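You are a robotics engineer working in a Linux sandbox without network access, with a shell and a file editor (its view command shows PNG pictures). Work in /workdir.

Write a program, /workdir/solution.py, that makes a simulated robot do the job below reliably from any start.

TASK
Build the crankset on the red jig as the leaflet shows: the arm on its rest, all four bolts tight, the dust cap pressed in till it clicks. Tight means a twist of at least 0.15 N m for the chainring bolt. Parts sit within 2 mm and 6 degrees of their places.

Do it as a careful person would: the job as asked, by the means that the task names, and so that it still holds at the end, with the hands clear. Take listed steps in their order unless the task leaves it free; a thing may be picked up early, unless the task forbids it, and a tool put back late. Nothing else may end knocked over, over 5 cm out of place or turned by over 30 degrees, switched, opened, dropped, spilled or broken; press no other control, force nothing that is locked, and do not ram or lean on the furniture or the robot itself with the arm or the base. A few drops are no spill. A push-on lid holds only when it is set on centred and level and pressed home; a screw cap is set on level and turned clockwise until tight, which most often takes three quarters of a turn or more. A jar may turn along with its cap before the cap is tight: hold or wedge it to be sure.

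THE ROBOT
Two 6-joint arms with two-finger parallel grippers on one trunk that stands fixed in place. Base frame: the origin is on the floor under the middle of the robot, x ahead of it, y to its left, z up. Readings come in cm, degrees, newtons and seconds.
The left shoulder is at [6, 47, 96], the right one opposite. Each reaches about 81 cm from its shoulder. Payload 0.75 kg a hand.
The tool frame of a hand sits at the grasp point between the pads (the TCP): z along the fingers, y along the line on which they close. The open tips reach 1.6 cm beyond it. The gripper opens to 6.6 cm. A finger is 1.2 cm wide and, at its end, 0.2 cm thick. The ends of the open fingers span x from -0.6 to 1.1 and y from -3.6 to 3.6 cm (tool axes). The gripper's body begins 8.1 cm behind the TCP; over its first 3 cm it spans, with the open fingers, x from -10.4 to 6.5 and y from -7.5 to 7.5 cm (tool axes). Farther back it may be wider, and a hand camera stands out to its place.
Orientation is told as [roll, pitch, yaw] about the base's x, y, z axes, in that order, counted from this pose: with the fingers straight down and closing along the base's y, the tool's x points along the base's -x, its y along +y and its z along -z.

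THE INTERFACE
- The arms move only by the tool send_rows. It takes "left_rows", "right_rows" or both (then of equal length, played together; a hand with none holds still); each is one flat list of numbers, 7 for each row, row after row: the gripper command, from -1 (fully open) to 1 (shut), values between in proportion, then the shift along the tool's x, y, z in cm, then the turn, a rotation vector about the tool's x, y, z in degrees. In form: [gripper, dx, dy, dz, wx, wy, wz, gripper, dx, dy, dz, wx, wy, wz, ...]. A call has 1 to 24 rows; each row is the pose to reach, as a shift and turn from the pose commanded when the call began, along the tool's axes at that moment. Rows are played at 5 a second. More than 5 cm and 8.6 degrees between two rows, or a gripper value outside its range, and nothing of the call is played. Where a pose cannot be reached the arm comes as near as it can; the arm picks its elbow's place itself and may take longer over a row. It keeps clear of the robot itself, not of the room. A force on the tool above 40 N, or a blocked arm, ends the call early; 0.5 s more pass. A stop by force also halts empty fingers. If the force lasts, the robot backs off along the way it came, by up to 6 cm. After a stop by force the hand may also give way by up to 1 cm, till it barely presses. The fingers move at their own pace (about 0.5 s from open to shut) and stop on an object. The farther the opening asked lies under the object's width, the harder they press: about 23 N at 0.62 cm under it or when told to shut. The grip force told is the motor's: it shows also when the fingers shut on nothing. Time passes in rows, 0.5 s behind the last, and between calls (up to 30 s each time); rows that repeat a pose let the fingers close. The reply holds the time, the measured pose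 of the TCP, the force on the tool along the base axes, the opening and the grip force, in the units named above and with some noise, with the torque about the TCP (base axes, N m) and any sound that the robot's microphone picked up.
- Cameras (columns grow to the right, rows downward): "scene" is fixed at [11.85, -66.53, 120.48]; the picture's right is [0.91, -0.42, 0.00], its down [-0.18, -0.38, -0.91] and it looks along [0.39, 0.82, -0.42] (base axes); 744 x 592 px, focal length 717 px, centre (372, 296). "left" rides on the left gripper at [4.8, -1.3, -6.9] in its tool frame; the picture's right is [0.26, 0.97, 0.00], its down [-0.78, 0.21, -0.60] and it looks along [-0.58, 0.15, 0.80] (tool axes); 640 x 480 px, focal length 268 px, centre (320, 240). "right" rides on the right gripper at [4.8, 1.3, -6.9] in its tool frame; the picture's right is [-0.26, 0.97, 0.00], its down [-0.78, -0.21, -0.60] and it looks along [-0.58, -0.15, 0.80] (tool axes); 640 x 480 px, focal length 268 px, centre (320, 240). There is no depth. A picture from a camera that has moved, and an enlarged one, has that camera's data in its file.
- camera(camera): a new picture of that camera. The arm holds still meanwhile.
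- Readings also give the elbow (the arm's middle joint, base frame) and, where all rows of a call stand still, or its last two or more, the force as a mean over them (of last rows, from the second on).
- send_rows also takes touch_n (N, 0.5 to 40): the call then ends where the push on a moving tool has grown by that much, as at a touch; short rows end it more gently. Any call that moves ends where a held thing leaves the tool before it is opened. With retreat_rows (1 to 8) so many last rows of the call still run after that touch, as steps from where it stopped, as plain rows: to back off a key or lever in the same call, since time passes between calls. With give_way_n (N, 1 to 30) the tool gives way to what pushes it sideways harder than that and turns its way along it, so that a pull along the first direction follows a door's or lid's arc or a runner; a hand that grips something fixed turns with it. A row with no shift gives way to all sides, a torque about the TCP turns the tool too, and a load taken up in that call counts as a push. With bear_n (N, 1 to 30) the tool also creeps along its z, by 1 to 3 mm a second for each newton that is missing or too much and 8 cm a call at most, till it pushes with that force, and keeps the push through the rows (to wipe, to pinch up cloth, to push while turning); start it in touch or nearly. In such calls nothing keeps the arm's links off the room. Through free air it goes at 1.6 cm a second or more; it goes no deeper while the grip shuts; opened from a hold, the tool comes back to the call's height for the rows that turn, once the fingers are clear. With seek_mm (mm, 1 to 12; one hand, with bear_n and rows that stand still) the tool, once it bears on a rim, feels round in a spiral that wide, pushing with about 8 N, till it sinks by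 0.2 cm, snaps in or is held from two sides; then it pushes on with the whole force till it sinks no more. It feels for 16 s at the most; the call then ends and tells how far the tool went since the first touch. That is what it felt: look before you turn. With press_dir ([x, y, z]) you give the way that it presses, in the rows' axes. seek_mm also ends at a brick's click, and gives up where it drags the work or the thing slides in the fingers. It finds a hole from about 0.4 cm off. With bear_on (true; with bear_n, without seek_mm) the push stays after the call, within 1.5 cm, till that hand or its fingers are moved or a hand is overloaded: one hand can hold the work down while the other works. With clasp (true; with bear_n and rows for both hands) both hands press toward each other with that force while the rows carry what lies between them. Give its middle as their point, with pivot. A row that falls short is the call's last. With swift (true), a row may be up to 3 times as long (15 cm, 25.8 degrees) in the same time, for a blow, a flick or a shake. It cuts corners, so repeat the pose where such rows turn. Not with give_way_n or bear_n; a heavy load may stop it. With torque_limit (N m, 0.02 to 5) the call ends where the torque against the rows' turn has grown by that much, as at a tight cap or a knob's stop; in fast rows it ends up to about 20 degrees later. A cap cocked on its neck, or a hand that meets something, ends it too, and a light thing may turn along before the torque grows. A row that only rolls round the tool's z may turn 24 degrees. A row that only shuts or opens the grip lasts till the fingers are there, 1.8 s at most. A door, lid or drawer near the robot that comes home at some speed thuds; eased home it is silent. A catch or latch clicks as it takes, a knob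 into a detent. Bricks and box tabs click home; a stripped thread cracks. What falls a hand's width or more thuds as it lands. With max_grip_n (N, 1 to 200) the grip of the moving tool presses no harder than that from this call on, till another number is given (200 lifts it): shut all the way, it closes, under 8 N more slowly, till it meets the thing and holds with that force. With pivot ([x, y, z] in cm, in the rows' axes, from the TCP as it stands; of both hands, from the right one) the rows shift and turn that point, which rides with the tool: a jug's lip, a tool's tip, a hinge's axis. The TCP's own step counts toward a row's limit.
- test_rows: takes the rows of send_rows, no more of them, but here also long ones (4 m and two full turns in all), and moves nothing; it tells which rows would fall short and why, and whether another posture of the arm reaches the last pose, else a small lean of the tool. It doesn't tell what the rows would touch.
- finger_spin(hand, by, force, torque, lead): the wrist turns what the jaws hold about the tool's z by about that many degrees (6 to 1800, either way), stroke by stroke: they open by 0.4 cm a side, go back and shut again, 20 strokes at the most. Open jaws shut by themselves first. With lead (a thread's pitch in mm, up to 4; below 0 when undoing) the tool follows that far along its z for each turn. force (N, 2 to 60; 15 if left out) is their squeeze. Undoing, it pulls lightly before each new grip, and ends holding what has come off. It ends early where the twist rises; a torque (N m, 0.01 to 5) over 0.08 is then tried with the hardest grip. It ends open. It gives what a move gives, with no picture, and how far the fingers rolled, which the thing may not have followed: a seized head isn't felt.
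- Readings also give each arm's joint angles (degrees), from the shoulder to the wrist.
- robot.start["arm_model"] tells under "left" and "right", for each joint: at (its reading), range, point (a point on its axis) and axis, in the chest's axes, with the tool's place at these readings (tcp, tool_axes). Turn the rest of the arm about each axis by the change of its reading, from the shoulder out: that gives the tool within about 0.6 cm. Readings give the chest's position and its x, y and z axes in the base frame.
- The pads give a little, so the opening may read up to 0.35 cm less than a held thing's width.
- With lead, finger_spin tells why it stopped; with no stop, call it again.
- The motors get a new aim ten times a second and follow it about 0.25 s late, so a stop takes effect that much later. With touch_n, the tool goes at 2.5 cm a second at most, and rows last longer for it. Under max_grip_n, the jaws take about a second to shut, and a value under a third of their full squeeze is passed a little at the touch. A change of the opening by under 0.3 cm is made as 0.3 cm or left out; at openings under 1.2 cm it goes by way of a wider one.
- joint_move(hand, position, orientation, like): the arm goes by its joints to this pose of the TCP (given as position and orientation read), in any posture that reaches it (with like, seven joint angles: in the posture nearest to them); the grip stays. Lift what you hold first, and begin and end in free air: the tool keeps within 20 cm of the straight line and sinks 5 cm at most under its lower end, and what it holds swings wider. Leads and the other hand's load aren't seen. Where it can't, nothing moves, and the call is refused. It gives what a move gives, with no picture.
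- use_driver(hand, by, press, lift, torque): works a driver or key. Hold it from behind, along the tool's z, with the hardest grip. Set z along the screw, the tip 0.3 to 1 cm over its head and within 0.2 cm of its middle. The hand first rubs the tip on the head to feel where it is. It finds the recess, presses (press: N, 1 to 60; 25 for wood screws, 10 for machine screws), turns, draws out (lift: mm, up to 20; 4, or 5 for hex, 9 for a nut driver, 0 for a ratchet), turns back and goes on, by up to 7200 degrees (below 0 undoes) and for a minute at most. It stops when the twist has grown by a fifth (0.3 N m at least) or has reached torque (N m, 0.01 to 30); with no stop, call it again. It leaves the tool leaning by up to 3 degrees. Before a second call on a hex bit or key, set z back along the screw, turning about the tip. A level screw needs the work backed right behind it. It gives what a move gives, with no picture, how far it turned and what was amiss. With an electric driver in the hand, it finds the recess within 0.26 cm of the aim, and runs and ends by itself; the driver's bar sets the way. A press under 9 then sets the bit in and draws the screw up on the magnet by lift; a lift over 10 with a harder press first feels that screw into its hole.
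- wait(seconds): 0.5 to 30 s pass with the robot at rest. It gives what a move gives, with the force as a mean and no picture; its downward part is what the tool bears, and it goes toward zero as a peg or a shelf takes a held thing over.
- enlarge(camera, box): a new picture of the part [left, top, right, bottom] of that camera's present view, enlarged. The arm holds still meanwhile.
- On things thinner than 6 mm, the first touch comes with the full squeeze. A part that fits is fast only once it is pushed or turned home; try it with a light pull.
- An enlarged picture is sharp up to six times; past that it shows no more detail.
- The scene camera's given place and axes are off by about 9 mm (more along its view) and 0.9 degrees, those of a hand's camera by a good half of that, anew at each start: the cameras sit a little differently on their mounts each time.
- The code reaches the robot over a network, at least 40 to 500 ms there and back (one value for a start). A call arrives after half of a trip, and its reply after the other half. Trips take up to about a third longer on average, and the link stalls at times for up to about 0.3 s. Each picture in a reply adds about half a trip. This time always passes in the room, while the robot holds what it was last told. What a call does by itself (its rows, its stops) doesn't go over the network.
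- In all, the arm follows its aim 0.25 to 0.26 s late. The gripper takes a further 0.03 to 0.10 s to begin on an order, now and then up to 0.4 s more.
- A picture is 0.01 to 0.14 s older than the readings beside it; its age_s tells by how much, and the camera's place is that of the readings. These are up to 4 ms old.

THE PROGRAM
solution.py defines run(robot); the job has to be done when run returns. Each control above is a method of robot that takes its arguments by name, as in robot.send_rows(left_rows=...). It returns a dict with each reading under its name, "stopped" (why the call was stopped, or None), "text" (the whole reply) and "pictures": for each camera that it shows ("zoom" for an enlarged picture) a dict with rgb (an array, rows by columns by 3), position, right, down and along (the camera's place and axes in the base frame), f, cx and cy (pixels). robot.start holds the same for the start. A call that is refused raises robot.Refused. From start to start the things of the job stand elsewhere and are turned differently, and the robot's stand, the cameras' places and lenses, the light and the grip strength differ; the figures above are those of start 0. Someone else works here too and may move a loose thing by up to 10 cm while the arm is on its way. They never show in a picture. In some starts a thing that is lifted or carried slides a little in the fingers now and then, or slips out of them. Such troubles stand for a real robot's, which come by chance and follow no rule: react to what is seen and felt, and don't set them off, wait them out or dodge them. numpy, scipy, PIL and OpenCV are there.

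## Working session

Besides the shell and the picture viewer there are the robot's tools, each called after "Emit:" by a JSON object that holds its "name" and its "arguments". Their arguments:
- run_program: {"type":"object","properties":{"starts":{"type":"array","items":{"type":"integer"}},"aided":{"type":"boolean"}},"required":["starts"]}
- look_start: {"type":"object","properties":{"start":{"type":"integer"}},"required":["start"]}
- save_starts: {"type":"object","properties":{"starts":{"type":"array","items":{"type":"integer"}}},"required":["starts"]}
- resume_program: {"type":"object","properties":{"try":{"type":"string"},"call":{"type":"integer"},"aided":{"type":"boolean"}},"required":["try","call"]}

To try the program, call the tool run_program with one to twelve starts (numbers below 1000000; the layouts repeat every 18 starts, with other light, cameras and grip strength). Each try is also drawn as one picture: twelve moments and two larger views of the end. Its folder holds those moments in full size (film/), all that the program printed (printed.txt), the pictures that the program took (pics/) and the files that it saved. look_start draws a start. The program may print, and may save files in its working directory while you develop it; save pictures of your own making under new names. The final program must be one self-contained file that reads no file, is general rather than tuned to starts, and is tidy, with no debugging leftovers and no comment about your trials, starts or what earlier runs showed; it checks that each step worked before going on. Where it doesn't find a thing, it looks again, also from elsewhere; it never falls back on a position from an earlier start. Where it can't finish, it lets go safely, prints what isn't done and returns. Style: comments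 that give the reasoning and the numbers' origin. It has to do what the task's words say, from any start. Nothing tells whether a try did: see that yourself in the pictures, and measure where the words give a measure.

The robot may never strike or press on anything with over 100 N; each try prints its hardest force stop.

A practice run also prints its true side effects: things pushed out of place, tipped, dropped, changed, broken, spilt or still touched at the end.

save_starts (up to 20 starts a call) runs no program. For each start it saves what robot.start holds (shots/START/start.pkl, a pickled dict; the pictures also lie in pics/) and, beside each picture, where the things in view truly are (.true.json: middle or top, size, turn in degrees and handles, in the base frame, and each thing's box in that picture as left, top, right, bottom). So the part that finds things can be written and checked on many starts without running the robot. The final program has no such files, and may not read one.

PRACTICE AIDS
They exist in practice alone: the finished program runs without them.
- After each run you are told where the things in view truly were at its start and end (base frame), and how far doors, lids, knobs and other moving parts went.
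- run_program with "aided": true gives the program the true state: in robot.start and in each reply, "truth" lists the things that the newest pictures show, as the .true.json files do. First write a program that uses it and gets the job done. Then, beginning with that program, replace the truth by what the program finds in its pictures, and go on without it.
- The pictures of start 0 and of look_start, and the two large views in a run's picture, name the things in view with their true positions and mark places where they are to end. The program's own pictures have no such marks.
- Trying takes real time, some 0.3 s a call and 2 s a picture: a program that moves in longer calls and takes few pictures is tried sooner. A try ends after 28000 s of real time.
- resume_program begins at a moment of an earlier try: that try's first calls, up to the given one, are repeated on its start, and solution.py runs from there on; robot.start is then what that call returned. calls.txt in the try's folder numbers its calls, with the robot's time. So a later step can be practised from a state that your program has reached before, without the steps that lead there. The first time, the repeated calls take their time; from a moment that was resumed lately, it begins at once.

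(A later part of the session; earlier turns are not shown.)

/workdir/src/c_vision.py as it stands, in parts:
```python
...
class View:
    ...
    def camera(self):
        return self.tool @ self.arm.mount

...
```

```bash
cd /workdir && cat src/k_job.py src/z_run.py
```

```text
# ---------------------------------------------------------------------------------------------
# The job, in the leaflet's order.
# ---------------------------------------------------------------------------------------------

TRIES = 7
TIGHT = 0.15  # N m, as the task asks
THREAD_PITCH = 0.125
THREAD_START = 0.26  # a bolt drops this far into its nut before the thread takes it
THREAD_LENGTH = NUT_TOP - THREAD_START - BOLT_SEAT
CAP_SEAT = CRANK_SEAT + HUB_TOP - PLUG_LENGTH
STROKE_OPENING = BOLT.width + 0.7
STROKE_GRIP = (SHANK_LENGTH + 0.15) * UP  # low on the head, since the fingers creep up as they turn

CRAMPED = 8.0  # the cost of a stroke in which the fingers would brush the crank's arm
JIG_SHIFT = 4.2  # nothing may end over 5 cm out of place
# Pulled by the near post on the rest's side, the jig trails straight toward the left shoulder.
JIG = Kind("jig", jig_shape, 2 * POST_RADIUS, 360, JIG_BLOCKS[:1], lambda h: (HOLES[3] + 2.3 * UP, 1))

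# Where loose parts may lie, and from where to look for them, in the crank board's frame.
LOOSE_ZONE = np.array([(-11, -2, 0, 36, 17.5, 0, 0, 0)])
STATIONS = ([("right", x, y) for x, y in ((-10, -10), (10, -10), (-26, -9), (13, 4), (-22, 7))]
            + [("left", x, y) for x, y in ((-26, -10), (-38, -6), (-24, 7))])


class Job(Mechanic):
    def __init__(self, robot):
        super().__init__(robot)
        self.jig = self.jig_home = self.hole_angles = None
        self.upset = False  # whether the last thing tried went wrong

    def steps(self):
        """(what, whether later steps depend on it, method, arguments)."""
        def four(text, step, vital=True):
            return [(f"{text} {i + 1}", vital, step, i) for i in range(4)]

        bolts = zip(four("bolt", self.fit_bolt), four("running down bolt", self.run_down))
        return ([("finding the jig and the crank board", True, self.get_bearings),
                 ("finding the sleeve nuts and the dust cap", True, self.survey),
                 ("finding the chainrings", True, self.find_rings),
                 ("drawing the jig within reach", False, self.draw_jig_near)]
                + four("sleeve nut", self.fit_nut)
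                + [("small chainring", True, self.fit_plate, SMALL_RING, POST_TOP)]
                + four("spacer", self.fit_spacer)
                + [("large chainring", True, self.fit_plate, LARGE_RING, LARGE_RING_SEAT),
                   ("crank", True, self.fit_plate, CRANK, CRANK_SEAT)]
                + [step for pair in bolts for step in pair]
                + [("taking the hex key", False, self.take_key),
                   ("handing the hex key over", False, self.fetch_key)]
                + four("proving the twist with the hex key on bolt", self.tighten, False)
                + [("handing the hex key back", True, self.key_to_right),
                   ("putting the hex key away", True, self.return_key),
                   ("dust cap", True, self.fit_cap), ("pressing the dust cap in", True, self.press_cap)])

    def of_kind(self, kind):
        return [part for part in self.parts if part.kind.upright is kind]

    def hole(self, i, level):
        """The i-th post, farthest first, at a height over the table; x points outward."""
        return self.jig @ turn(2, self.hole_angles[i]) @ shift(5.2, 0, level)

    def place_jig(self, pose):
        """Enter the jig where it is seen, with all that is on it."""
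        pose = flat(*pose[:2, 3], TABLE, yaw_of(pose))
        for part in self.parts:
            if part.fitted:
                part.pose = pose @ inv(self.jig) @ part.pose
        self.jig = pose
        self.furnish("jig", pose, JIG_BLOCKS)

    def find_jig(self):
        """The jig stands loose, and may have been pushed."""
        arm = self.left
        view = arm.look() if arm.load else self.look_from(arm, apply(self.jig, (4, 0, 3)), 14)
        if self.of_kind(CRANK)[0].fitted:
            found = find(view, crank_shape, raised(self.jig, CRANK_SEAT), (0.7, 0.7, 0.1, 0.2, 0.2, 3),
                         count=1500)
        else:
            found = find_slab(view, redness, jig_shape, PLATE, PLATE_TOP, self.jig, 1.5, 0.1)
        show("jig", view, (crank_shape if self.of_kind(CRANK)[0].fitted else jig_shape, found.pose))  # DEV
        dbg("  jig", found.share, to_steps(inv(self.jig) @ found.pose))  # DEV
        if found.share > 0.3:
            self.place_jig(found.pose)

    def get_bearings(self):
        left, right = self.arms
        for arm in self.arms:
            arm.anchor()
        if self.jig is None:
            self.place_jig(self.learn_arm(left, redness, jig_shape, PLATE, PLATE_TOP, JIG_BLOCKS,
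                                          JIG_SIGHTS))
            self.jig_home = self.jig
        self.hole_angles = sorted(HOLE_ANGLES, key=lambda a: -norm(apply(self.jig, polar(5.2, a)) - left.base))
        board = self.learn_arm(right, woodness, board_shape, BOARD, BOARD_TOP, BOARD_BLOCKS,
                               BOARD_SIGHTS)
        self.furnish("board", board, BOARD_BLOCKS)
        # Each arm's own frame may be a cm off; the jig, seen by both, brings them together.
        end = np.array([14.0, 0.0, PLATE_TOP])
        view = self.look_from(right, apply(self.jig, end), 24)
        found = find_slab(view, redness, jig_shape, PLATE, PLATE_TOP, self.jig, 1.2, 0.1)
        gap = (apply(self.jig, end) - apply(found.pose, end)) * (1, 1, 0) * (found.share > 0.25)
        show("cross", view, (jig_shape, found.pose))  # DEV
        dbg("  cross", found.share, apply(self.jig, end) - apply(found.pose, end), yaw_of(self.jig) - yaw_of(found.pose))  # DEV
        right.base, self.board = right.base + gap, shift(*gap) @ board
        self.furnish("board", self.board, BOARD_BLOCKS)
        self.parts = [Part(kind, self.board @ place) for kind, places in
                      ((SPACER, SPACER_PEGS), (BOLT, BOLT_CUPS), (CRANK, [CRANK_STAND]))
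                      for place in places]

    def survey(self):
        def missing():
            return [kind for kind, count in ((NUT, 4), (CAP, 1)) if len(self.of_kind(kind)) < count]

        zone = placed(self.board, LOOSE_ZONE)[0]
        views = [(station, swing) for swing in (0, 45, -45) for station in STATIONS]
        for i, ((side, x, y), swing) in enumerate(views):
            if i >= 3 and not missing():  # the first three also show where the table is bare
                self.parts.sort(key=lambda part: norm(part.pose[:3, 3] - self.left.base))
                return
            try:
                view = self.look_from(getattr(self, side), apply(self.board, (x, y, 0)), 17, swing)
            except Unreachable:
                continue
            show("over", view)  # DEV
            self.map_table(view)
            for part in self.small_parts(view, missing(), zone) if missing() else ():
                if part.kind.upright in missing():
                    self.parts.append(part)
                if not missing():
                    break
        if missing():
            raise Unreachable(f"a {missing()[0].name} is nowhere to be seen")

    def find_rings(self):
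        """Their board lies beyond the jig's left end, the small ring first."""
        small = Part(SMALL_RING, self.jig @ shift(-20, -3, RING_STAND))
        self.search(small, 11)
        large = Part(LARGE_RING, shift(*polar(-RING_SPACING, yaw_of(self.jig))) @ small.pose)
        self.search(large, 9)
        x, y, _ = small.pose[:3, 3] - large.pose[:3, 3]
        middle = (small.pose[:2, 3] + large.pose[:2, 3]) / 2
        self.furnish("rings", flat(*middle, TABLE, np.degrees(np.arctan2(y, x))),
                     RING_BOARD_BLOCKS)
        self.parts += [small, large]

    def draw_jig_near(self):
        """Beside the crank's arm, only fingers that stand almost upright can turn a bolt.  Where
        that is out of reach, the jig is drawn toward the shoulder, or as the ring board lets it."""
        arm, far = self.left, self.jig_home @ turn(2, self.hole_angles[0]) @ shift(5.2, 0, BOLT_SEAT)
        if self.best_stroke(placed(raised(self.jig_home, CRANK_SEAT), CRANK.blocks), far)[0] < CRAMPED:
            return
        goals = np.array([shift(*polar(-JIG_SHIFT, arm.bearing(far[:3, 3]) + aside)) @ self.jig_home
                          for aside in range(0, 61, 5)])
        gaps = clearance(self.furniture["rings"], np.c_[PLATE, np.ones(4), np.zeros(4)], goals)
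        goal = goals[np.argmax(gaps.clip(None, 0.8))]
        if norm((goal - self.jig)[:2, 3]) < 0.7:
            return
        self.clear_away(placed(goal, JIG.blocks), 1.0)
        self.use(arm)
        target = self.jig @ self.plan(arm, Part(JIG, self.jig), goal)[0]
        arm.travel(self.room(), raised(target, 3.5), opening=JIG.width + 1.4)
        arm.go(raised(target, 1.5), target, pace=2)
        arm.settle(target, (0.2, 0.2))
        arm.grip(0)
        if not self.holds(arm, JIG):
            raise Mishap("the jig's post is not in the fingers")
        held = inv(arm.tool) @ self.jig
        try:
            arm.drag((goal - self.jig)[:3, 3])
        finally:
            self.place_jig(arm.tool @ held)
        arm.grip(JIG.width + 1.4)
        arm.go(raised(arm.tool, 3.5), free=False)
        self.find_jig()
        dbg("  drawn", to_steps(inv(self.jig_home) @ self.jig), to_steps(inv(self.jig_home) @ goal))  # DEV

    def fit_part(self, part, goal, entry, landmark, place, **options):
        """Fetch a part, put it in its place, and look that it is there."""
        arm, goal = self.left, self.fetch(part, goal)
        tapper = self.insert(arm, goal, entry, landmark, place, **options)
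        if entry > 0.35:
            depth = tapper.play([tapper.level(d, 1) for d in np.linspace(0.5, entry + 0.1, 3)])[2]
            dbg("  seat", depth, entry)  # DEV
        arm.relax()
        self.let_go(arm)
        part.pose = goal
        found = self.sight(arm, part, 0.4)
        if found.share < 0.3:  # its neighbours hide some of it
            part.lost = True
            raise Mishap(f"the {part.kind.name} has not stayed in its place")
        if found.share > GOOD_SHARE and norm(found.pose[:3, 3] - goal[:3, 3]) > 0.3 + 0.3 * (part.kind is CAP):
            part.pose = found.pose
            raise Mishap(f"the {part.kind.name} is not seated")
        part.fitted = True

    def fit_nut(self, i):
        post = flat(*self.hole(i, POST_TOP)[:3, 3], yaw_of(self.jig))
        try:
            self.fit_part(self.of_kind(NUT)[i], post @ flat(0, 0, -FLANGE, 30), FLANGE, post_shape, post)
        except Unreachable as mishap:
            crank = self.of_kind(CRANK)[0]
            if crank.pose[2, 3] < TABLE + 1:
                raise
            self.bring_in_reach(crank, raised(self.jig, CRANK_SEAT))  # it has to leave its stand anyway
            if crank.pose[2, 3] > TABLE + 1:
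                raise
            raise Mishap(f"{mishap}, but the crank is now out of the way") from mishap

    def fit_spacer(self, i):
        self.fit_part(self.of_kind(SPACER)[i], self.hole(i, SPACER_SEAT), NUT_TOP - SPACER_SEAT,
                      lambda eye: barrel_shape(eye, SPACER_SEAT - NUT_SEAT), self.hole(i, NUT_SEAT))

    def fit_plate(self, kind, level):
        """A ring or the crank goes over all four nuts; the crank would hide them from the camera."""
        self.fit_part(self.of_kind(kind)[0], raised(self.jig, level), NUT_TOP - level,
                      stack_shape(level), self.jig, aside=(-2.2 * (kind is CRANK), 0, 0))

    def fit_bolt(self, i):
        """Once in, a bolt must not be lifted, as its nut would come along; so it feels its depth."""
        ledge = self.hole(i, 0)[:3, :3] @ (0.75, 0, SPIDER_TOP - NUT_TOP)
        self.fit_part(self.of_kind(BOLT)[i], self.hole(i, NUT_TOP - THREAD_START), THREAD_START,
                      lobe_shape, self.hole(i, NUT_SEAT), ledge=ledge)

    def fit_cap(self):
        self.left.heard_click = False
        self.fit_part(self.of_kind(CAP)[0], raised(self.jig, CAP_SEAT + 0.3), 0.3, hub_shape,
                      raised(self.jig, CRANK_SEAT))

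    def best_stroke(self, room, seat):
        """Its cost, the lean, and the headings from which and to which the fingers turn a bolt.

        The hand's balls have a margin of some 0.25 cm, which may be used up beside the crank's arm.
        """
        tools = seat @ np.array([[grasp_at(STROKE_GRIP, h, lean) for lean in LEANS] for h in HEADINGS])
        lack = -clearance(room, hand_balls(STROKE_OPENING), tools)
        cost = (self.left.strain(tools, 1.0) + (LEANS / 30) ** 2
                + np.where(lack < 0.6, 25 * (lack - 0.1).clip(0), np.inf))
        options = []
        for span in (20, 30, 40, 50, 70, 100, 150):  # a swift row turns by 25 degrees at most
            worst = np.max([np.roll(cost, -k, 0) for k in range(span // HEADING_STEP + 1)], 0)
            i, j = np.unravel_index(np.argmin(worst), worst.shape)
            options.append((worst[i, j] + 150 / span, LEANS[j], HEADINGS[i] + span, HEADINGS[i]))
        dbg("  strokes", min(options))  # DEV
        return min(options)

    def run_down(self, i):
        """Turn a bolt with the fingers till it is seated, and as tight as they get it."""
        arm, part, seat = self.left, self.of_kind(BOLT)[i], self.hole(i, BOLT_SEAT)
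        cost, lean, first, last = self.best_stroke(self.room(part), seat)
        if not np.isfinite(cost):
            raise Unreachable("the fingers have no room to turn a bolt")
        span, opening = first - last, STROKE_OPENING

        def hand(heading, height=0.0):
            return raised(seat, height) @ grasp_at(STROKE_GRIP, heading, lean)

        def head():
            """The bolt's pose, seen from above; pictures put it some 0.1 cm too high."""
            arm.travel(self.room(), raised(hand(first - span / 2), 3.8), opening=opening)
            view = arm.zoom(ball(apply(seat, 1.7 * UP), 1.7))
            found = max((find(view, head_shape, raised(seat, z), (0.12, 0.12, 0.15, 0.1, 0.1, 0.01))
                         for z in (0.1, 0.45, 0.8)), key=lambda f: f.share)
            show("head", view, (head_shape, found.pose))  # DEV
            dbg("  head", found.share, to_steps(inv(seat) @ found.pose))  # DEV
            if found.share < GOOD_SHARE:
                raise Mishap("a bolt's head is not to be seen")
            return found.pose

        def strokes(heights):
            """The wrist trails the fingers by about a row, so it rests that long at either end.
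            A gentle grip (some 9 N) slips on a seated head without shoving the jig."""
            rows, forth = [], np.linspace(first, last, int(np.ceil(span / 25)) + 1)
            for height, lower in zip(heights, [*heights[1:], 0]):
                rows += [(h, height, 0.9) for h in (*forth[1:], last)]
                rows += [(h, lower, opening) for h in (*forth[-2::-1], first)]
            aims, _ = arm.commands([hand(h, height) for h, height, _ in rows])
            arm.send(aims, [row[2] for row in rows], swift=True)

        def wring(**options):
            """One slow stroke with the hardest grip; tells whether it was stopped."""
            arm.grip(0)
            try:
                arm.send(arm.commands([hand(h) for h in np.linspace(first, max(last, first - 40), 9)])[0],
                         **options)
            except Mishap:
                if "torque" not in arm.reply["stopped"]:
                    raise
            stopped = arm.reply["stopped"]
            dbg("  wring", bool(stopped), arm.width, arm.reply["left_grip_force"], np.dot(arm.reply["left_ft_torque"], arm.tool[:3, 2]), wrap(yaw_of(arm.tool) - yaw_of(hand(first))), arm.miss(hand(first), TIP)[:3], TRUTH(seat[:3, 3]))  # DEV
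            arm.grip(opening)
            arm.go(hand(first), free=False)
            return bool(stopped)

        before = head()
        height = np.clip(before[2, 3] - seat[2, 3] - 0.1, 0, THREAD_LENGTH)
        seat = flat(*before[:2, 3], seat[2, 3], yaw_of(seat))
        arm.go(raised(hand(first, height), 2.5), hand(first, height), pace=2.5)
        strokes(np.arange(height, 0, -THREAD_PITCH * (span - 6) / 360))  # some 6 degrees are lost
        for _ in range(14):
            if all(wring(torque_limit=0.06) for _ in range(2)):  # a free bolt takes next to nothing
                break
            strokes([0] * (200 // span))
        wring()
        arm.go(raised(arm.tool, 2.5), free=False)
        arm.anchor()
        part.pose = head()
        if part.pose[2, 3] - seat[2, 3] > 0.3:
            raise Mishap("a bolt has not gone all the way down")
        if norm(part.pose[:2, 3] - self.hole(i, 0)[:2, 3]) > 0.25:
            self.find_jig()
            part.pose = self.hole(i, part.pose[2, 3] - TABLE)

    def fetch_key(self):
        self.key_to_left([self.hole(i, BOLT_SEAT + BOLT_LENGTH)[:3, 3] for i in range(4)])

    def tighten(self, i):
        if not self.left.load:
            raise Unreachable("the hex key is not at hand")
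        for _ in range(4):
            self.seat_key(self.of_kind(BOLT)[i])
            twist = self.twist_key()
            if twist > TIGHT + 0.07:
                return
        raise Mishap(f"a bolt has taken only {twist:.2f} N m")

    def press_cap(self):
        """Shut fingers press on the cap's middle, harder each time, till it clicks."""
        arm, part = self.left, self.of_kind(CAP)[0]
        grasp, _ = self.plan(arm, part, part.pose)
        arm.travel(self.room(), raised(part.pose @ grasp, 3.5), opening=CAP.width + GAP)
        found = self.sight(arm, part, 0.5)
        target = raised(found.pose @ grasp, CAP_HEIGHT - 0.68 + 0.1)
        arm.go(raised(target, 1.5), opening=0.0)
        for force in (8, 14, 20, 26):
            if arm.heard_click:
                break
            arm.go(raised(target, 0.6), target, pace=1.0, free=False)
            arm.settle(target, (0.15, 0.2))
            arm.bear_down(force)
            dbg("  pressed", force, arm.miss(target, TIP), arm.reply["text"][-150:] if arm.heard_click else "")  # DEV
        arm.go(raised(target, 3.0), free=False)
        arm.grip(CAP.width + GAP)
        self.sight(arm, part, 0.5)  # DEV
        if not arm.heard_click:
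            raise Mishap("the dust cap has not clicked")

    def recover(self):
        """After a mishap: get the hands clear, and put down whatever they still hold."""
        for arm in self.arms:
            part = arm.load
            if part and not self.holds(arm, part.kind):
                x, y, _ = place_of(arm.tool @ arm.held)
                part.pose, part.lost, arm.load = flat(x, y, part.pose[2, 3]), True, None
            if arm.load and part.kind is KEY:
                continue  # it has to go back into its holder
            if not arm.load:
                arm.grip(min(6.6, max(arm.opening, arm.width + 0.8, 2.0)))
            if arm.tool[2, 3] < TABLE + 20:
                arm.go(raised(arm.tool, 3.0), pace=1.5, free=False)
            arm.anchor()
            if arm.load and part.kind.small:
                spots, cost = self.spots(part, [arm])
                goals = spots[:, None] @ np.array([turn(2, a) for a in range(0, 360, 30)])
                cost = cost[:, None] + arm.strain(goals @ inv(arm.held))
                self.set_down(arm, goals[np.unravel_index(np.argmin(cost), cost.shape)])
            elif arm.load:
                self.set_down(arm, part.pose)

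    def persist(self, step, *arguments):
        for attempt in range(TRIES):
            try:
                if self.upset:
                    at_jig = self.parts and norm((self.left.tool - self.jig)[:2, 3]) < 11
                    self.recover()
                    if at_jig:
                        self.find_jig()
                    self.upset = False
                return step(*arguments)
            except Mishap as mishap:
                self.upset = True
                if isinstance(mishap, Unreachable) or attempt == TRIES - 1:
                    raise
                print(f"Trying again: {mishap}.")
                dbg("MISHAP", mishap)  # DEV

    def withdraw(self):
        """Empty hands, away from the work."""
        for action in (self.key_to_right, self.return_key, self.abandon_key,
                       lambda: self.park(self.left), lambda: self.park(self.right)):
            try:
                self.persist(action)
            except Mishap as mishap:
                print(f"While withdrawing: {mishap}.")


def run(robot):
    job = Job(robot)
    steps, undone = job.steps(), []
    for i, (text, vital, *step) in enumerate(steps):
        try:
            job.persist(*step)
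        except Mishap as mishap:
            print(f"Giving up on {text}: {mishap}.")
            undone += [later[0] for later in steps[i:]] if vital else [text]
            if vital:
                break
    job.withdraw()
    print("Not done: " + "; ".join(undone) + "." if undone else "The crankset is built.")
```

```bash
cd /workdir && cat dev/main.py dev/e22.py dev/mk.sh; cat dev/log.py
```

```text
import traceback
KINDS=[f for k in(NUT,SPACER,BOLT,CAP,SMALL_RING,LARGE_RING,CRANK,KEY) for f in k.forms]
class Pk(pickle.Pickler):
    def persistent_id(s,o):
        if isinstance(o,Kind): return ('k',KINDS.index(o))
        if isinstance(o,Log): return ('r',0)
        if isinstance(o,dict) and 'left_position' in o: return ('y',0)
        for c in (Job,Arm,Part):
            if o is c: return ('c',c.__name__)
class Un(pickle.Unpickler):
    def persistent_load(s,p): return KINDS[p[1]] if p[0]=='k' else ROBOT if p[0]=='r' else ROBOT.start if p[0]=='y' else globals()[p[1]]
def run(robot):
    robot=Log(robot); first=0
    try:
        job=Job(robot)
        if RESUME: job,first=Un(open(RESUME,'rb')).load()
        steps=job.steps(); i=first
        try:
            for i in ORDER(job,steps,first):
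                Pk(open('ck%02d_%d.pkl'%(i,robot.n),'wb')).dump((job,i)); dbg('==',i,steps[i][0]); robot.save()
                try: job.persist(*steps[i][2:])
                except Mishap as e:
                    if steps[i][1]: raise
                    print('SKIP',steps[i][0],e); dbg('SKIP',e)
            print('DONE')
        except Mishap as e: print('GIVE UP at',steps[i][0],e); dbg('GIVE UP',e)
        job.withdraw(); dbg('END')
    except Exception: print(traceback.format_exc()[-900:])
    finally: robot.save()
def ORDER(job,steps,first): return range(first,len(steps))
RESUME=None
def _steps(job):
    return [(s[0],s[1] and not s[0].startswith('running'),*s[2:]) for s in _S(job)]
_S=Job.steps; Job.steps=_steps; TRIES=5
class Late(Exception): pass
_dbg=dbg
def dbg(*a):
    _dbg(*a)
    if time.time()-T0>LIMIT*60: raise Late('wall time')
LIMIT=100
#!/bin/bash
cd /workdir; cat src/[a-y]_*.py dev/log.py "$@" > solution.py; python3 -m py_compile solution.py
import pickle, time
np.set_printoptions(precision=2,suppress=True,linewidth=170)
def light(r):
    r=dict(r); r['pictures']={c:{**p,'rgb':cv2.imencode('.jpg',np.ascontiguousarray(p['rgb']),[cv2.IMWRITE_JPEG_QUALITY,97,cv2.IMWRITE_JPEG_SAMPLING_FACTOR,0x111111])[1]} for c,p in r.get('pictures',{}).items()}; return r
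class Log:
    def __init__(s,robot):
        s.r=robot; s.f=open('log.pk','wb'); pickle.dump(('start',{},light(robot.start)),s.f); s.start=robot.start; s.Refused=robot.Refused; s.last=robot.start; s.notes=[]; s.truth=robot.start.get('truth'); s.n=0
        global ROBOT; ROBOT=s
    def __getattr__(s,n):
        f=getattr(s.r,n)
        def g(**k):
            r=f(**k); pickle.dump((n,k,light(r)),s.f); s.f.flush(); s.n+=1
            if 'left_position' in r: s.last=r
            if r.get('truth'): s.truth=r['truth']
            return r
        return g
    def things(s,name): return [t for t in s.truth or () if t['name']==name]
    def nearest(s,name,p): return min(s.things(name),key=lambda t:norm(np.array(t['centre'])-p),default=None)
    def save(s):
        pickle.dump(s.notes,open('notes.pkl','wb'))
_D=open('dbg.txt','w')
def dbg(*a): print('[%d %.0f %.0fm]'%(ROBOT.n,ROBOT.last['time'],(time.time()-T0)/60),*[round(float(x),3) if isinstance(x,(float,np.floating)) else x for x in a],file=_D,flush=True)
def TRUTH(p):
    return [(t['yaw'],t['tilt'],t['foot_top_z'][0]) for t in (ROBOT.nearest(n,p) for n in('chainring bolt','sleeve nut','t-handle hex key')) if t and norm((np.array(t['centre'])-p)[:2])<2]
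T0=time.time()
def canvas(v,gamma=.7):
    return (255*(np.ascontiguousarray(v.rgb[...,::-1])/255.)**gamma).astype('u1')
def show(name,v,*items):
    im=canvas(v)
    for (shape,pose),col in zip(items,((0,255,255),(255,255,0),(255,0,255),(0,255,0),(0,0,255))*3):
        e=v.edges_of(shape,pose)
        for a in v.pixels(apply(pose,e[:,:3])): cv2.circle(im,(int(a[0]*16),int(a[1]*16)),18,col,-1,cv2.LINE_AA,4)
    cv2.imwrite('v%04d_%s.jpg'%(ROBOT.n,name),im)
    ROBOT.notes.append(('show',name,ROBOT.n,v.arm.side,v.arm.offsets,v.arm.mount,v.arm.gains,[p for s,p in items],v.arm.base))
```

```bash
cd /workdir && cat > solution.py <<'EOF'
import time
def run(robot):
    t0=time.time()
    for i in range(12): robot.camera(camera='left')
    print('T',round(t0%10000),round(time.time()%10000))
EOF
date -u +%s | tail -c 5
```

```text
1708
```

Emit:
{"name": "run_program", "arguments": {"starts": [0,1,2]}}

```text
start 0: the program ran to its end; ended at 5 s after 12 calls; force stops 0; side effects: none; picture: runs/031_start0/film.png
truly, at the start (base frame, cm): small chainring middle [57.9, 48.0, 77.0], turned -82.0 degrees; large chainring middle [55.3, 66.2, 77.0], turned -82.0 degrees; crank middle [56.0, -9.6, 77.8], turned -88.0 degrees; sleeve nut middle [44.2, -19.3, 76.5], turned -52.0 degrees; chainring spacer middle [47.8, -11.6, 76.9], turned -88.0 degrees; sleeve nut middle [37.9, -16.3, 74.8], turned -145.0 degrees; chainring spacer middle [48.0, -15.6, 76.9], turned -88.0 degrees; sleeve nut middle [38.6, -6.7, 74.8], turned -4.0 degrees; chainring spacer middle [48.1, -19.6, 76.9], turned -88.0 degrees; sleeve nut middle [43.6, -29.1, 76.5], turned 33.0 degrees; chainring spacer middle [48.2, -23.6, 76.9], turned -88.0 degrees; dust cap middle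 [46.2, 18.7, 74.6], turned 4.0 degrees; chainring bolt middle [43.3, 0.2, 76.9], turned -88.0 degrees; chainring bolt middle [43.4, -3.8, 76.9], turned -88.0 degrees; chainring bolt middle [47.4, 0.4, 76.9], turned -88.0 degrees; chainring bolt middle [47.6, -3.6, 76.9], turned -88.0 degrees
truly, at the end (base frame, cm): small chainring middle [57.9, 48.0, 77.0], turned -82.0 degrees; large chainring middle [55.3, 66.2, 77.0], turned -82.0 degrees; crank middle [56.0, -9.6, 77.8], turned -88.0 degrees; sleeve nut middle [44.2, -19.3, 76.5], turned -52.0 degrees; chainring spacer middle [47.8, -11.6, 76.9], turned -88.0 degrees; sleeve nut middle [37.9, -16.3, 74.8], turned -145.0 degrees; chainring spacer middle [48.0, -15.6, 76.9], turned -88.0 degrees; sleeve nut middle [38.6, -6.7, 74.8], turned -4.0 degrees; chainring spacer middle [48.1, -19.6, 76.9], turned -88.0 degrees; sleeve nut middle [43.6, -29.1, 76.5], turned 33.0 degrees; chainring spacer middle [48.2, -23.6, 76.9], turned -88.0 degrees; dust cap middle [46.2, 18.7, 74.6], turned 4.0 degrees; chainring bolt middle [43.3, 0.2, 76.9], turned -88.0 degrees; chainring bolt middle [43.4, -3.8, 76.9], turned -88.0 degrees; chainring bolt middle [47.4, 0.4, 76.9], turned -88.0 degrees; chainring bolt middle [47.6, -3.6, 76.9], turned -88.0 degrees
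T 1767 1785

start 1: the program ran to its end; ended at 2 s after 12 calls; force stops 0; side effects: none; picture: runs/031_start1/film.png
truly, at the start (base frame, cm): small chainring middle [50.9, 40.0, 77.0], turned -82.0 degrees; large chainring middle [48.3, 58.2, 77.0], turned -82.0 degrees; crank middle [52.9, -16.4, 77.8], turned -91.0 degrees; sleeve nut middle [32.9, 2.6, 74.8], turned -2.0 degrees; chainring spacer middle [44.7, -18.0, 76.9], turned -91.0 degrees; sleeve nut middle [33.3, 12.0, 74.8], turned -25.0 degrees; chainring spacer middle [44.6, -22.0, 76.9], turned -91.0 degrees; sleeve nut middle [35.0, -15.1, 74.8], turned 180.0 degrees; chainring spacer middle [44.6, -26.0, 76.9], turned -91.0 degrees; sleeve nut middle [41.5, -35.0, 76.5], turned 33.0 degrees; chainring spacer middle [44.5, -30.0, 76.9], turned -91.0 degrees; dust cap middle [36.2, -37.1, 74.6], turned 18.0 degrees; chainring bolt middle [40.6, -6.0, 76.9], turned -91.0 degrees; chainring bolt middle [40.6, -10.0, 76.9], turned -91.0 degrees; chainring bolt middle [44.8, -6.0, 76.9], turned -91.0 degrees; chainring bolt middle [44.8, -10.0, 76.9], turned -91.0 degrees
truly, at the end (base frame, cm): small chainring middle [50.9, 40.0, 77.0], turned -82.0 degrees; large chainring middle [48.3, 58.2, 77.0], turned -82.0 degrees; crank middle [52.9, -16.4, 77.8], turned -91.0 degrees; sleeve nut middle [32.9, 2.6, 74.8], turned -2.0 degrees; chainring spacer middle [44.7, -18.0, 76.9], turned -91.0 degrees; sleeve nut middle [33.3, 12.0, 74.8], turned -25.0 degrees; chainring spacer middle [44.6, -22.0, 76.9], turned -91.0 degrees; sleeve nut middle [35.0, -15.1, 74.8], turned 180.0 degrees; chainring spacer middle [44.6, -26.0, 76.9], turned -91.0 degrees; sleeve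 nut middle [41.5, -35.0, 76.5], turned 33.0 degrees; chainring spacer middle [44.5, -30.0, 76.9], turned -91.0 degrees; dust cap middle [36.2, -37.1, 74.6], turned 18.0 degrees; chainring bolt middle [40.6, -6.0, 76.9], turned -91.0 degrees; chainring bolt middle [40.6, -10.0, 76.9], turned -91.0 degrees; chainring bolt middle [44.8, -6.0, 76.9], turned -91.0 degrees; chainring bolt middle [44.8, -10.0, 76.9], turned -91.0 degrees
T 1770 1784

start 2: the program ran to its end; ended at 1 s after 12 calls; force stops 0; side effects: none; picture: runs/031_start2/film.png
truly, at the start (base frame, cm): small chainring middle [52.4, 44.4, 77.0], turned -85.0 degrees; large chainring middle [50.8, 62.7, 77.0], turned -85.0 degrees; crank middle [57.5, -7.3, 77.8], turned -92.0 degrees; sleeve nut middle [55.0, -29.5, 74.6], turned -21.0 degrees; chainring spacer middle [49.2, -8.7, 76.9], turned -92.0 degrees; sleeve nut middle [42.1, -29.3, 74.8], turned -89.0 degrees; chainring spacer middle [49.1, -12.7, 76.9], turned -92.0 degrees; sleeve nut middle [39.4, 11.9, 74.8], turned -114.0 degrees; chainring spacer middle [49.0, -16.7, 76.9], turned -92.0 degrees; sleeve nut middle [38.6, -9.4, 74.8], turned 44.0 degrees; chainring spacer middle [48.9, -20.7, 76.9], turned -92.0 degrees; dust cap middle [44.1, 11.3, 74.6], turned -58.0 degrees; chainring bolt middle [45.4, 3.4, 76.9], turned -92.0 degrees; chainring bolt middle [45.3, -0.6, 76.9], turned -92.0 degrees; chainring bolt middle [49.6, 3.2, 76.9], turned -92.0 degrees; chainring bolt middle [49.5, -0.8, 76.9], turned -92.0 degrees
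truly, at the end (base frame, cm): small chainring middle [52.4, 44.4, 77.0], turned -85.0 degrees; large chainring middle [50.8, 62.7, 77.0], turned -85.0 degrees; crank middle [57.5, -7.3, 77.8], turned -92.0 degrees; sleeve nut middle [55.0, -29.5, 74.6], turned -21.0 degrees; chainring spacer middle [49.2, -8.7, 76.9], turned -92.0 degrees; sleeve nut middle [42.1, -29.3, 74.8], turned -89.0 degrees; chainring spacer middle [49.1, -12.7, 76.9], turned -92.0 degrees; sleeve nut middle [39.4, 11.9, 74.8], turned -114.0 degrees; chainring spacer middle [49.0, -16.7, 76.9], turned -92.0 degrees; sleeve nut middle [38.6, -9.4, 74.8], turned 44.0 degrees; chainring spacer middle [48.9, -20.7, 76.9], turned -92.0 degrees; dust cap middle [44.1, 11.3, 74.6], turned -58.0 degrees; chainring bolt middle [45.4, 3.4, 76.9], turned -92.0 degrees; chainring bolt middle [45.3, -0.6, 76.9], turned -92.0 degrees; chainring bolt middle [49.6, 3.2, 76.9], turned -92.0 degrees; chainring bolt middle [49.5, -0.8, 76.9], turned -92.0 degrees
T 1767 1780
```

Emit:
{"name": "run_program", "arguments": {"starts": [5,6,7]}}

```text
start 5: the program ran to its end; ended at 9 s after 12 calls; force stops 0; side effects: none; picture: runs/032_start5/film.png
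truly, at the start (base frame, cm): small chainring middle [41.3, 45.3, 77.0], turned -103.0 degrees; large chainring middle [45.4, 63.2, 77.0], turned -103.0 degrees; crank middle [48.6, -11.5, 77.8], turned -89.0 degrees; sleeve nut middle [29.5, -19.9, 74.8], turned 8.0 degrees; chainring spacer middle [40.5, -13.3, 76.9], turned -89.0 degrees; sleeve nut middle [36.8, -26.2, 76.5], turned -25.0 degrees; chainring spacer middle [40.5, -17.3, 76.9], turned -89.0 degrees; sleeve nut middle [33.9, 13.0, 74.8], turned -64.0 degrees; chainring spacer middle [40.5, -21.3, 76.9], turned -89.0 degrees; sleeve nut middle [36.0, -30.7, 76.5], turned -105.0 degrees; chainring spacer middle [40.6, -25.3, 76.9], turned -89.0 degrees; dust cap middle [33.8, 19.7, 74.6], turned 80.0 degrees; chainring bolt middle [36.1, -1.3, 76.9], turned -89.0 degrees; chainring bolt middle [36.2, -5.3, 76.9], turned -89.0 degrees; chainring bolt middle [40.3, -1.3, 76.9], turned -89.0 degrees; chainring bolt middle [40.4, -5.3, 76.9], turned -89.0 degrees
truly, at the end (base frame, cm): small chainring middle [41.3, 45.3, 77.0], turned -103.0 degrees; large chainring middle [45.4, 63.2, 77.0], turned -103.0 degrees; crank middle [48.6, -11.5, 77.8], turned -89.0 degrees; sleeve nut middle [29.5, -19.9, 74.8], turned 8.0 degrees; chainring spacer middle [40.5, -13.3, 76.9], turned -89.0 degrees; sleeve nut middle [36.8, -26.2, 76.5], turned -25.0 degrees; chainring spacer middle [40.5, -17.3, 76.9], turned -89.0 degrees; sleeve nut middle [33.9, 13.0, 74.8], turned -64.0 degrees; chainring spacer middle [40.5, -21.3, 76.9], turned -89.0 degrees; sleeve nut middle [36.0, -30.7, 76.5], turned -105.0 degrees; chainring spacer middle [40.6, -25.3, 76.9], turned -89.0 degrees; dust cap middle [33.8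, 19.7, 74.6], turned 80.0 degrees; chainring bolt middle [36.1, -1.3, 76.9], turned -89.0 degrees; chainring bolt middle [36.2, -5.3, 76.9], turned -89.0 degrees; chainring bolt middle [40.3, -1.3, 76.9], turned -89.0 degrees; chainring bolt middle [40.4, -5.3, 76.9], turned -89.0 degrees
T 1840 1858

start 6: the program ran to its end; ended at 5 s after 12 calls; force stops 0; side effects: none; picture: runs/032_start6/film.png
truly, at the start (base frame, cm): small chainring middle [45.7, 25.2, 77.0], turned -101.0 degrees; large chainring middle [49.2, 43.3, 77.0], turned -101.0 degrees; crank middle [47.1, -27.8, 77.8], turned -90.0 degrees; sleeve nut middle [30.3, -29.5, 74.8], turned -56.0 degrees; chainring spacer middle [38.9, -29.5, 76.9], turned -90.0 degrees; sleeve nut middle [29.1, -12.0, 74.8], turned 3.0 degrees; chainring spacer middle [38.9, -33.5, 76.9], turned -90.0 degrees; sleeve nut middle [30.4, -45.4, 74.6], turned 4.0 degrees; chainring spacer middle [38.9, -37.5, 76.9], turned -90.0 degrees; sleeve nut middle [35.2, -50.5, 74.8], turned -139.0 degrees; chainring spacer middle [38.9, -41.5, 76.9], turned -90.0 degrees; dust cap middle [33.9, -33.6, 76.3], turned -98.0 degrees; chainring bolt middle [34.7, -17.5, 76.9], turned -90.0 degrees; chainring bolt middle [34.7, -21.5, 76.9], turned -90.0 degrees; chainring bolt middle [38.9, -17.5, 76.9], turned -90.0 degrees; chainring bolt middle [38.9, -21.5, 76.9], turned -90.0 degrees
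truly, at the end (base frame, cm): small chainring middle [45.7, 25.2, 77.0], turned -101.0 degrees; large chainring middle [49.2, 43.3, 77.0], turned -101.0 degrees; crank middle [47.1, -27.8, 77.8], turned -90.0 degrees; sleeve nut middle [30.3, -29.5, 74.8], turned -56.0 degrees; chainring spacer middle [38.9, -29.5, 76.9], turned -90.0 degrees; sleeve nut middle [29.1, -12.0, 74.8], turned 3.0 degrees; chainring spacer middle [38.9, -33.5, 76.9], turned -90.0 degrees; sleeve nut middle [30.4, -45.4, 74.6], turned 4.0 degrees; chainring spacer middle [38.9, -37.5, 76.9], turned -90.0 degrees; sleeve nut middle [35.2, -50.5, 74.8], turned -139.0 degrees; chainring spacer middle [38.9, -41.5, 76.9], turned -90.0 degrees; dust cap middle [33.9, -33.6, 76.3], turned -98.0 degrees; chainring bolt middle [34.7, -17.5, 76.9], turned -90.0 degrees; chainring bolt middle [34.7, -21.5, 76.9], turned -90.0 degrees; chainring bolt middle [38.9, -17.5, 76.9], turned -90.0 degrees; chainring bolt middle [38.9, -21.5, 76.9], turned -90.0 degrees
T 1844 1858

start 7: the program ran to its end; ended at 2 s after 12 calls; force stops 0; side effects: none; picture: runs/032_start7/film.png
truly, at the start (base frame, cm): small chainring middle [49.2, 38.6, 77.0], turned -78.0 degrees; large chainring middle [45.4, 56.6, 77.0], turned -78.0 degrees; crank middle [47.1, -17.8, 77.8], turned -90.0 degrees; sleeve nut middle [36.8, -0.5, 74.8], turned -82.0 degrees; chainring spacer middle [38.9, -19.5, 76.9], turned -90.0 degrees; sleeve nut middle [47.2, -31.7, 76.5], turned -130.0 degrees; chainring spacer middle [38.9, -23.5, 76.9], turned -90.0 degrees; sleeve nut middle [30.9, -39.3, 74.8], turned -85.0 degrees; chainring spacer middle [38.9, -27.5, 76.9], turned -90.0 degrees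; sleeve nut middle [32.6, -2.9, 74.8], turned 142.0 degrees; chainring spacer middle [38.9, -31.5, 76.9], turned -90.0 degrees; dust cap middle [29.7, -12.2, 74.6], turned 45.0 degrees; chainring bolt middle [34.7, -7.5, 76.9], turned -90.0 degrees; chainring bolt middle [34.7, -11.5, 76.9], turned -90.0 degrees; chainring bolt middle [38.9, -7.5, 76.9], turned -90.0 degrees; chainring bolt middle [38.9, -11.5, 76.9], turned -90.0 degrees
truly, at the end (base frame, cm): small chainring middle [49.2, 38.6, 77.0], turned -78.0 degrees; large chainring middle [45.4, 56.6, 77.0], turned -78.0 degrees; crank middle [47.1, -17.8, 77.8], turned -90.0 degrees; sleeve nut middle [36.8, -0.5, 74.8], turned -82.0 degrees; chainring spacer middle [38.9, -19.5, 76.9], turned -90.0 degrees; sleeve nut middle [47.2, -31.7, 76.5], turned -130.0 degrees; chainring spacer middle [38.9, -23.5, 76.9], turned -90.0 degrees; sleeve nut middle [30.9, -39.3, 74.8], turned -85.0 degrees; chainring spacer middle [38.9, -27.5, 76.9], turned -90.0 degrees; sleeve nut middle [32.6, -2.9, 74.8], turned 142.0 degrees; chainring spacer middle [38.9, -31.5, 76.9], turned -90.0 degrees; dust cap middle [29.7, -12.2, 74.6], turned 45.0 degrees; chainring bolt middle [34.7, -7.5, 76.9], turned -90.0 degrees; chainring bolt middle [34.7, -11.5, 76.9], turned -90.0 degrees; chainring bolt middle [38.9, -7.5, 76.9], turned -90.0 degrees; chainring bolt middle [38.9, -11.5, 76.9], turned -90.0 degrees
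T 1841 1851
```

```bash
cd /workdir; grep -E "wring|strokes|running" runs/029_start46/dbg.txt | cut -c1-170 | head -64
```

```text
[43 60 2m]   strokes (np.float64(inf), np.int64(0), np.int64(20), np.int64(0))
[423 664 19m] == 16 running down bolt 1
[423 664 19m]   strokes (np.float64(10.136532509005717), np.int64(25), np.int64(50), np.int64(30))
[453 807 40m]   wring False 1.16 32.8 -0.088 -18.801 [-0.16  0.09 -0.05] [(-52.0, 0, 78.6), (25.0, 0, 78.0)]
[459 824 42m]   wring False 1.08 32.8 0.084 -20.305 [-0.11  0.08 -0.22] [(-54.0, 0, 78.6), (25.0, 0, 78.0)]
[465 840 43m]   wring False 1.16 33.0 -0.041 -19.198 [-0.17  0.1  -0.06] [(-56.0, 0, 78.6), (25.0, 0, 78.0)]
[471 857 44m]   wring True 1.2 33.0 -0.001 -17.285 [-0.13  0.07 -0.04] [(-61.0, 0, 78.7), (24.0, 0, 78.0)]
[475 865 44m]   wring True 1.2 33.3 -0.013 -16.989 [-0.1   0.07 -0.03] [(-64.0, 0, 78.7), (24.0, 0, 78.0)]
[479 870 45m]   wring False 1.2 33.0 -0.22 -17.898 [-0.09  0.07 -0.04] [(-64.0, 0, 78.7), (24.0, 0, 78.0)]
[517 931 47m] == 18 running down bolt 2
[517 931 47m]   strokes (np.float64(2.685515642603437), np.int64(20), np.int64(330), np.int64(230))
[532 995 53m]   wring False 1.16 33.3 -0.081 -39.399 [-0.08  0.17  0.  ] [(-51.0, 0, 78.6), (-34.0, 0, 78.0)]
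[537 1007 54m]   wring False 1.08 32.5 0.084 -40.196 [-0.01  0.12 -0.18] [(-66.0, 0, 78.6), (-34.0, 0, 78.0)]
[542 1019 55m]   wring False 1.16 32.9 0.039 -39.596 [ 0.04  0.08 -0.12] [(-74.0, 0, 78.6), (-34.0, 0, 78.0)]
[547 1032 55m]   wring False 1.2 32.3 -0.036 -39.406 [-0.05  0.14 -0.03] [(-76.0, 0, 78.6), (-35.0, 0, 78.0)]
[552 1045 56m]   wring False 1.2 33.1 0.057 -39.803 [-0.07  0.14 -0.05] [(-78.0, 0, 78.6), (-35.0, 0, 78.0)]
[557 1056 57m]   wring True 1.14 33.1 -0.011 -19.72 [ 0.11  0.1  -0.13] [(-83.0, 0, 78.6), (-35.0, 0, 78.0)]
[561 1064 57m]   wring False 1.2 33.0 -0.108 -38.896 [-0.   0.1  0. ] [(-88.0, 0, 78.6), (-35.0, 0, 78.0)]
[566 1077 58m]   wring False 1.2 33.3 -0.113 -38.502 [0.04 0.09 0.03] [(-98.0, 0, 78.6), (-36.0, 0, 78.0)]
[571 1090 59m]   wring False 1.2 33.1 -0.135 -38.698 [0.05 0.11 0.03] [(-101.0, 0, 78.6), (-36.0, 0, 78.0)]
[576 1102 61m]   wring False 1.2 33.5 -0.16 -38.795 [-0.05  0.15  0.03] [(-102.0, 0, 78.6), (-36.0, 0, 78.0)]
[581 1114 62m]   wring False 1.18 32.8 -0.066 -38.898 [-0.03  0.13  0.04] [(-104.0, 0, 78.6), (-37.0, 0, 78.0)]
[586 1127 64m]   wring False 1.18 32.8 -0.057 -38.697 [0.05 0.1  0.02] [(-105.0, 0, 78.6), (-37.0, 0, 78.0)]
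[591 1139 65m]   wring False 1.16 32.4 -0.044 -38.999 [-0.05  0.14  0.04] [(-107.0, 0, 78.6), (-37.0, 0, 78.0)]
[596 1153 67m]   wring False 1.16 33.1 -0.103 -38.901 [0.01 0.13 0.02] [(-108.0, 0, 78.6), (-37.0, 0, 78.0)]
[601 1164 68m]   wring False 1.16 33.4 -0.128 -38.796 [0.05 0.07 0.03] [(-108.0, 0, 78.6), (-37.0, 0, 78.0)]
[606 1174 69m]   wring False 1.16 32.4 -0.108 -38.995 [-0.05  0.15  0.01] [(-110.0, 0, 78.6), (-37.0, 0, 78.0)]
[642 1232 71m] == 20 running down bolt 3
[642 1232 71m]   strokes (np.float64(3.17334994925078), np.int64(20), np.int64(150), np.int64(80))
[658 1298 77m]   wring False 1.06 32.8 0.076 -39.993 [ 0.16  0.03 -0.12] [(-180.0, 2, 78.7), (-154.0, 2, 78.0)]
[663 1309 78m]   wring False 1.06 32.4 0.025 -39.693 [ 0.11  0.02 -0.12] [(4.0, 1, 78.7), (-155.0, 1, 78.0)]
[668 1321 79m]   wring False 1.1 32.8 -0.175 -38.496 [ 0.18  0.01 -0.03] [(-108.0, 0, 78.6), (-155.0, 0, 78.0)]
[673 1332 79m]   wring False 1.06 33.0 -0.179 -38.196 [ 0.11  0.01 -0.08] [(-111.0, 0, 78.6), (-155.0, 0, 78.0)]
[678 1344 80m]   wring False 1.16 33.0 -0.037 -39.0 [-0.05  0.09  0.03] [(-112.0, 0, 78.6), (-155.0, 0, 78.0)]
[683 1355 81m]   wring False 1.06 32.5 -0.056 -39.395 [ 0.08  0.04 -0.08] [(-118.0, 0, 78.6), (-156.0, 0, 78.0)]
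[688 1365 82m]   wring False 1.06 32.7 -0.011 -39.503 [ 0.18  0.01 -0.06] [(-119.0, 0, 78.6), (-156.0, 0, 78.0)]
[693 1375 83m]   wring False 1.06 33.3 0.025 -39.804 [ 0.07  0.01 -0.11] [(-120.0, 0, 78.6), (-156.0, 0, 78.0)]
[698 1387 84m]   wring False 1.06 33.2 0.041 -40.001 [ 0.09  0.03 -0.06] [(-120.0, 0, 78.6), (-156.0, 0, 78.0)]
[703 1399 85m]   wring False 1.1 32.5 0.014 -40.306 [ 0.04  0.06 -0.02] [(-121.0, 0, 78.6), (-157.0, 0, 78.0)]
[708 1410 86m]   wring False 1.06 32.8 0.096 -40.203 [ 0.24 -0.05  0.  ] [(-122.0, 0, 78.6), (-157.0, 0, 78.0)]
[713 1422 87m]   wring False 1.08 32.6 0.114 -40.306 [ 0.09  0.04 -0.08] [(-123.0, 0, 78.6), (-157.0, 0, 78.0)]
[718 1434 88m]   wring False 1.08 32.7 0.11 -40.303 [ 0.12  0.   -0.06] [(-123.0, 0, 78.6), (-157.0, 0, 78.0)]
[723 1447 89m]   wring True 1.08 33.0 -0.051 -40.006 [ 0.11 -0.01 -0.08] [(-123.0, 0, 78.6), (-157.0, 0, 78.0)]
[727 1455 90m]   wring False 1.16 33.1 0.0 -39.198 [-0.04  0.07  0.08] [(-128.0, 0, 78.6), (-157.0, 0, 78.0)]
[732 1466 91m]   wring False 1.16 33.1 -0.022 -39.507 [-0.06  0.11  0.09] [(-128.0, 0, 78.6), (-157.0, 0, 78.0)]
[769 1525 94m] == 22 running down bolt 4
[769 1525 94m]   strokes (np.float64(1.5148111680499223), np.int64(0), np.int64(260), np.int64(110))
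[784 1588 98m]   wring False 1.22 33.0 -0.14 -38.765 [-0.03 -0.    0.08] [(-68.0, 0, 78.6), (-37.0, 0, 78.0)]
[789 1600 100m]   wring False 1.2 32.9 -0.22 -38.557 [-0.09  0.02  0.12] [(-69.0, 0, 78.6), (-37.0, 0, 78.0)]
[794 1609 100m]   wring True 1.16 33.6 0.21 -4.87 [-0.1  -0.01 -0.02] [(-72.0, 0, 78.6), (-37.0, 0, 78.0)]
```

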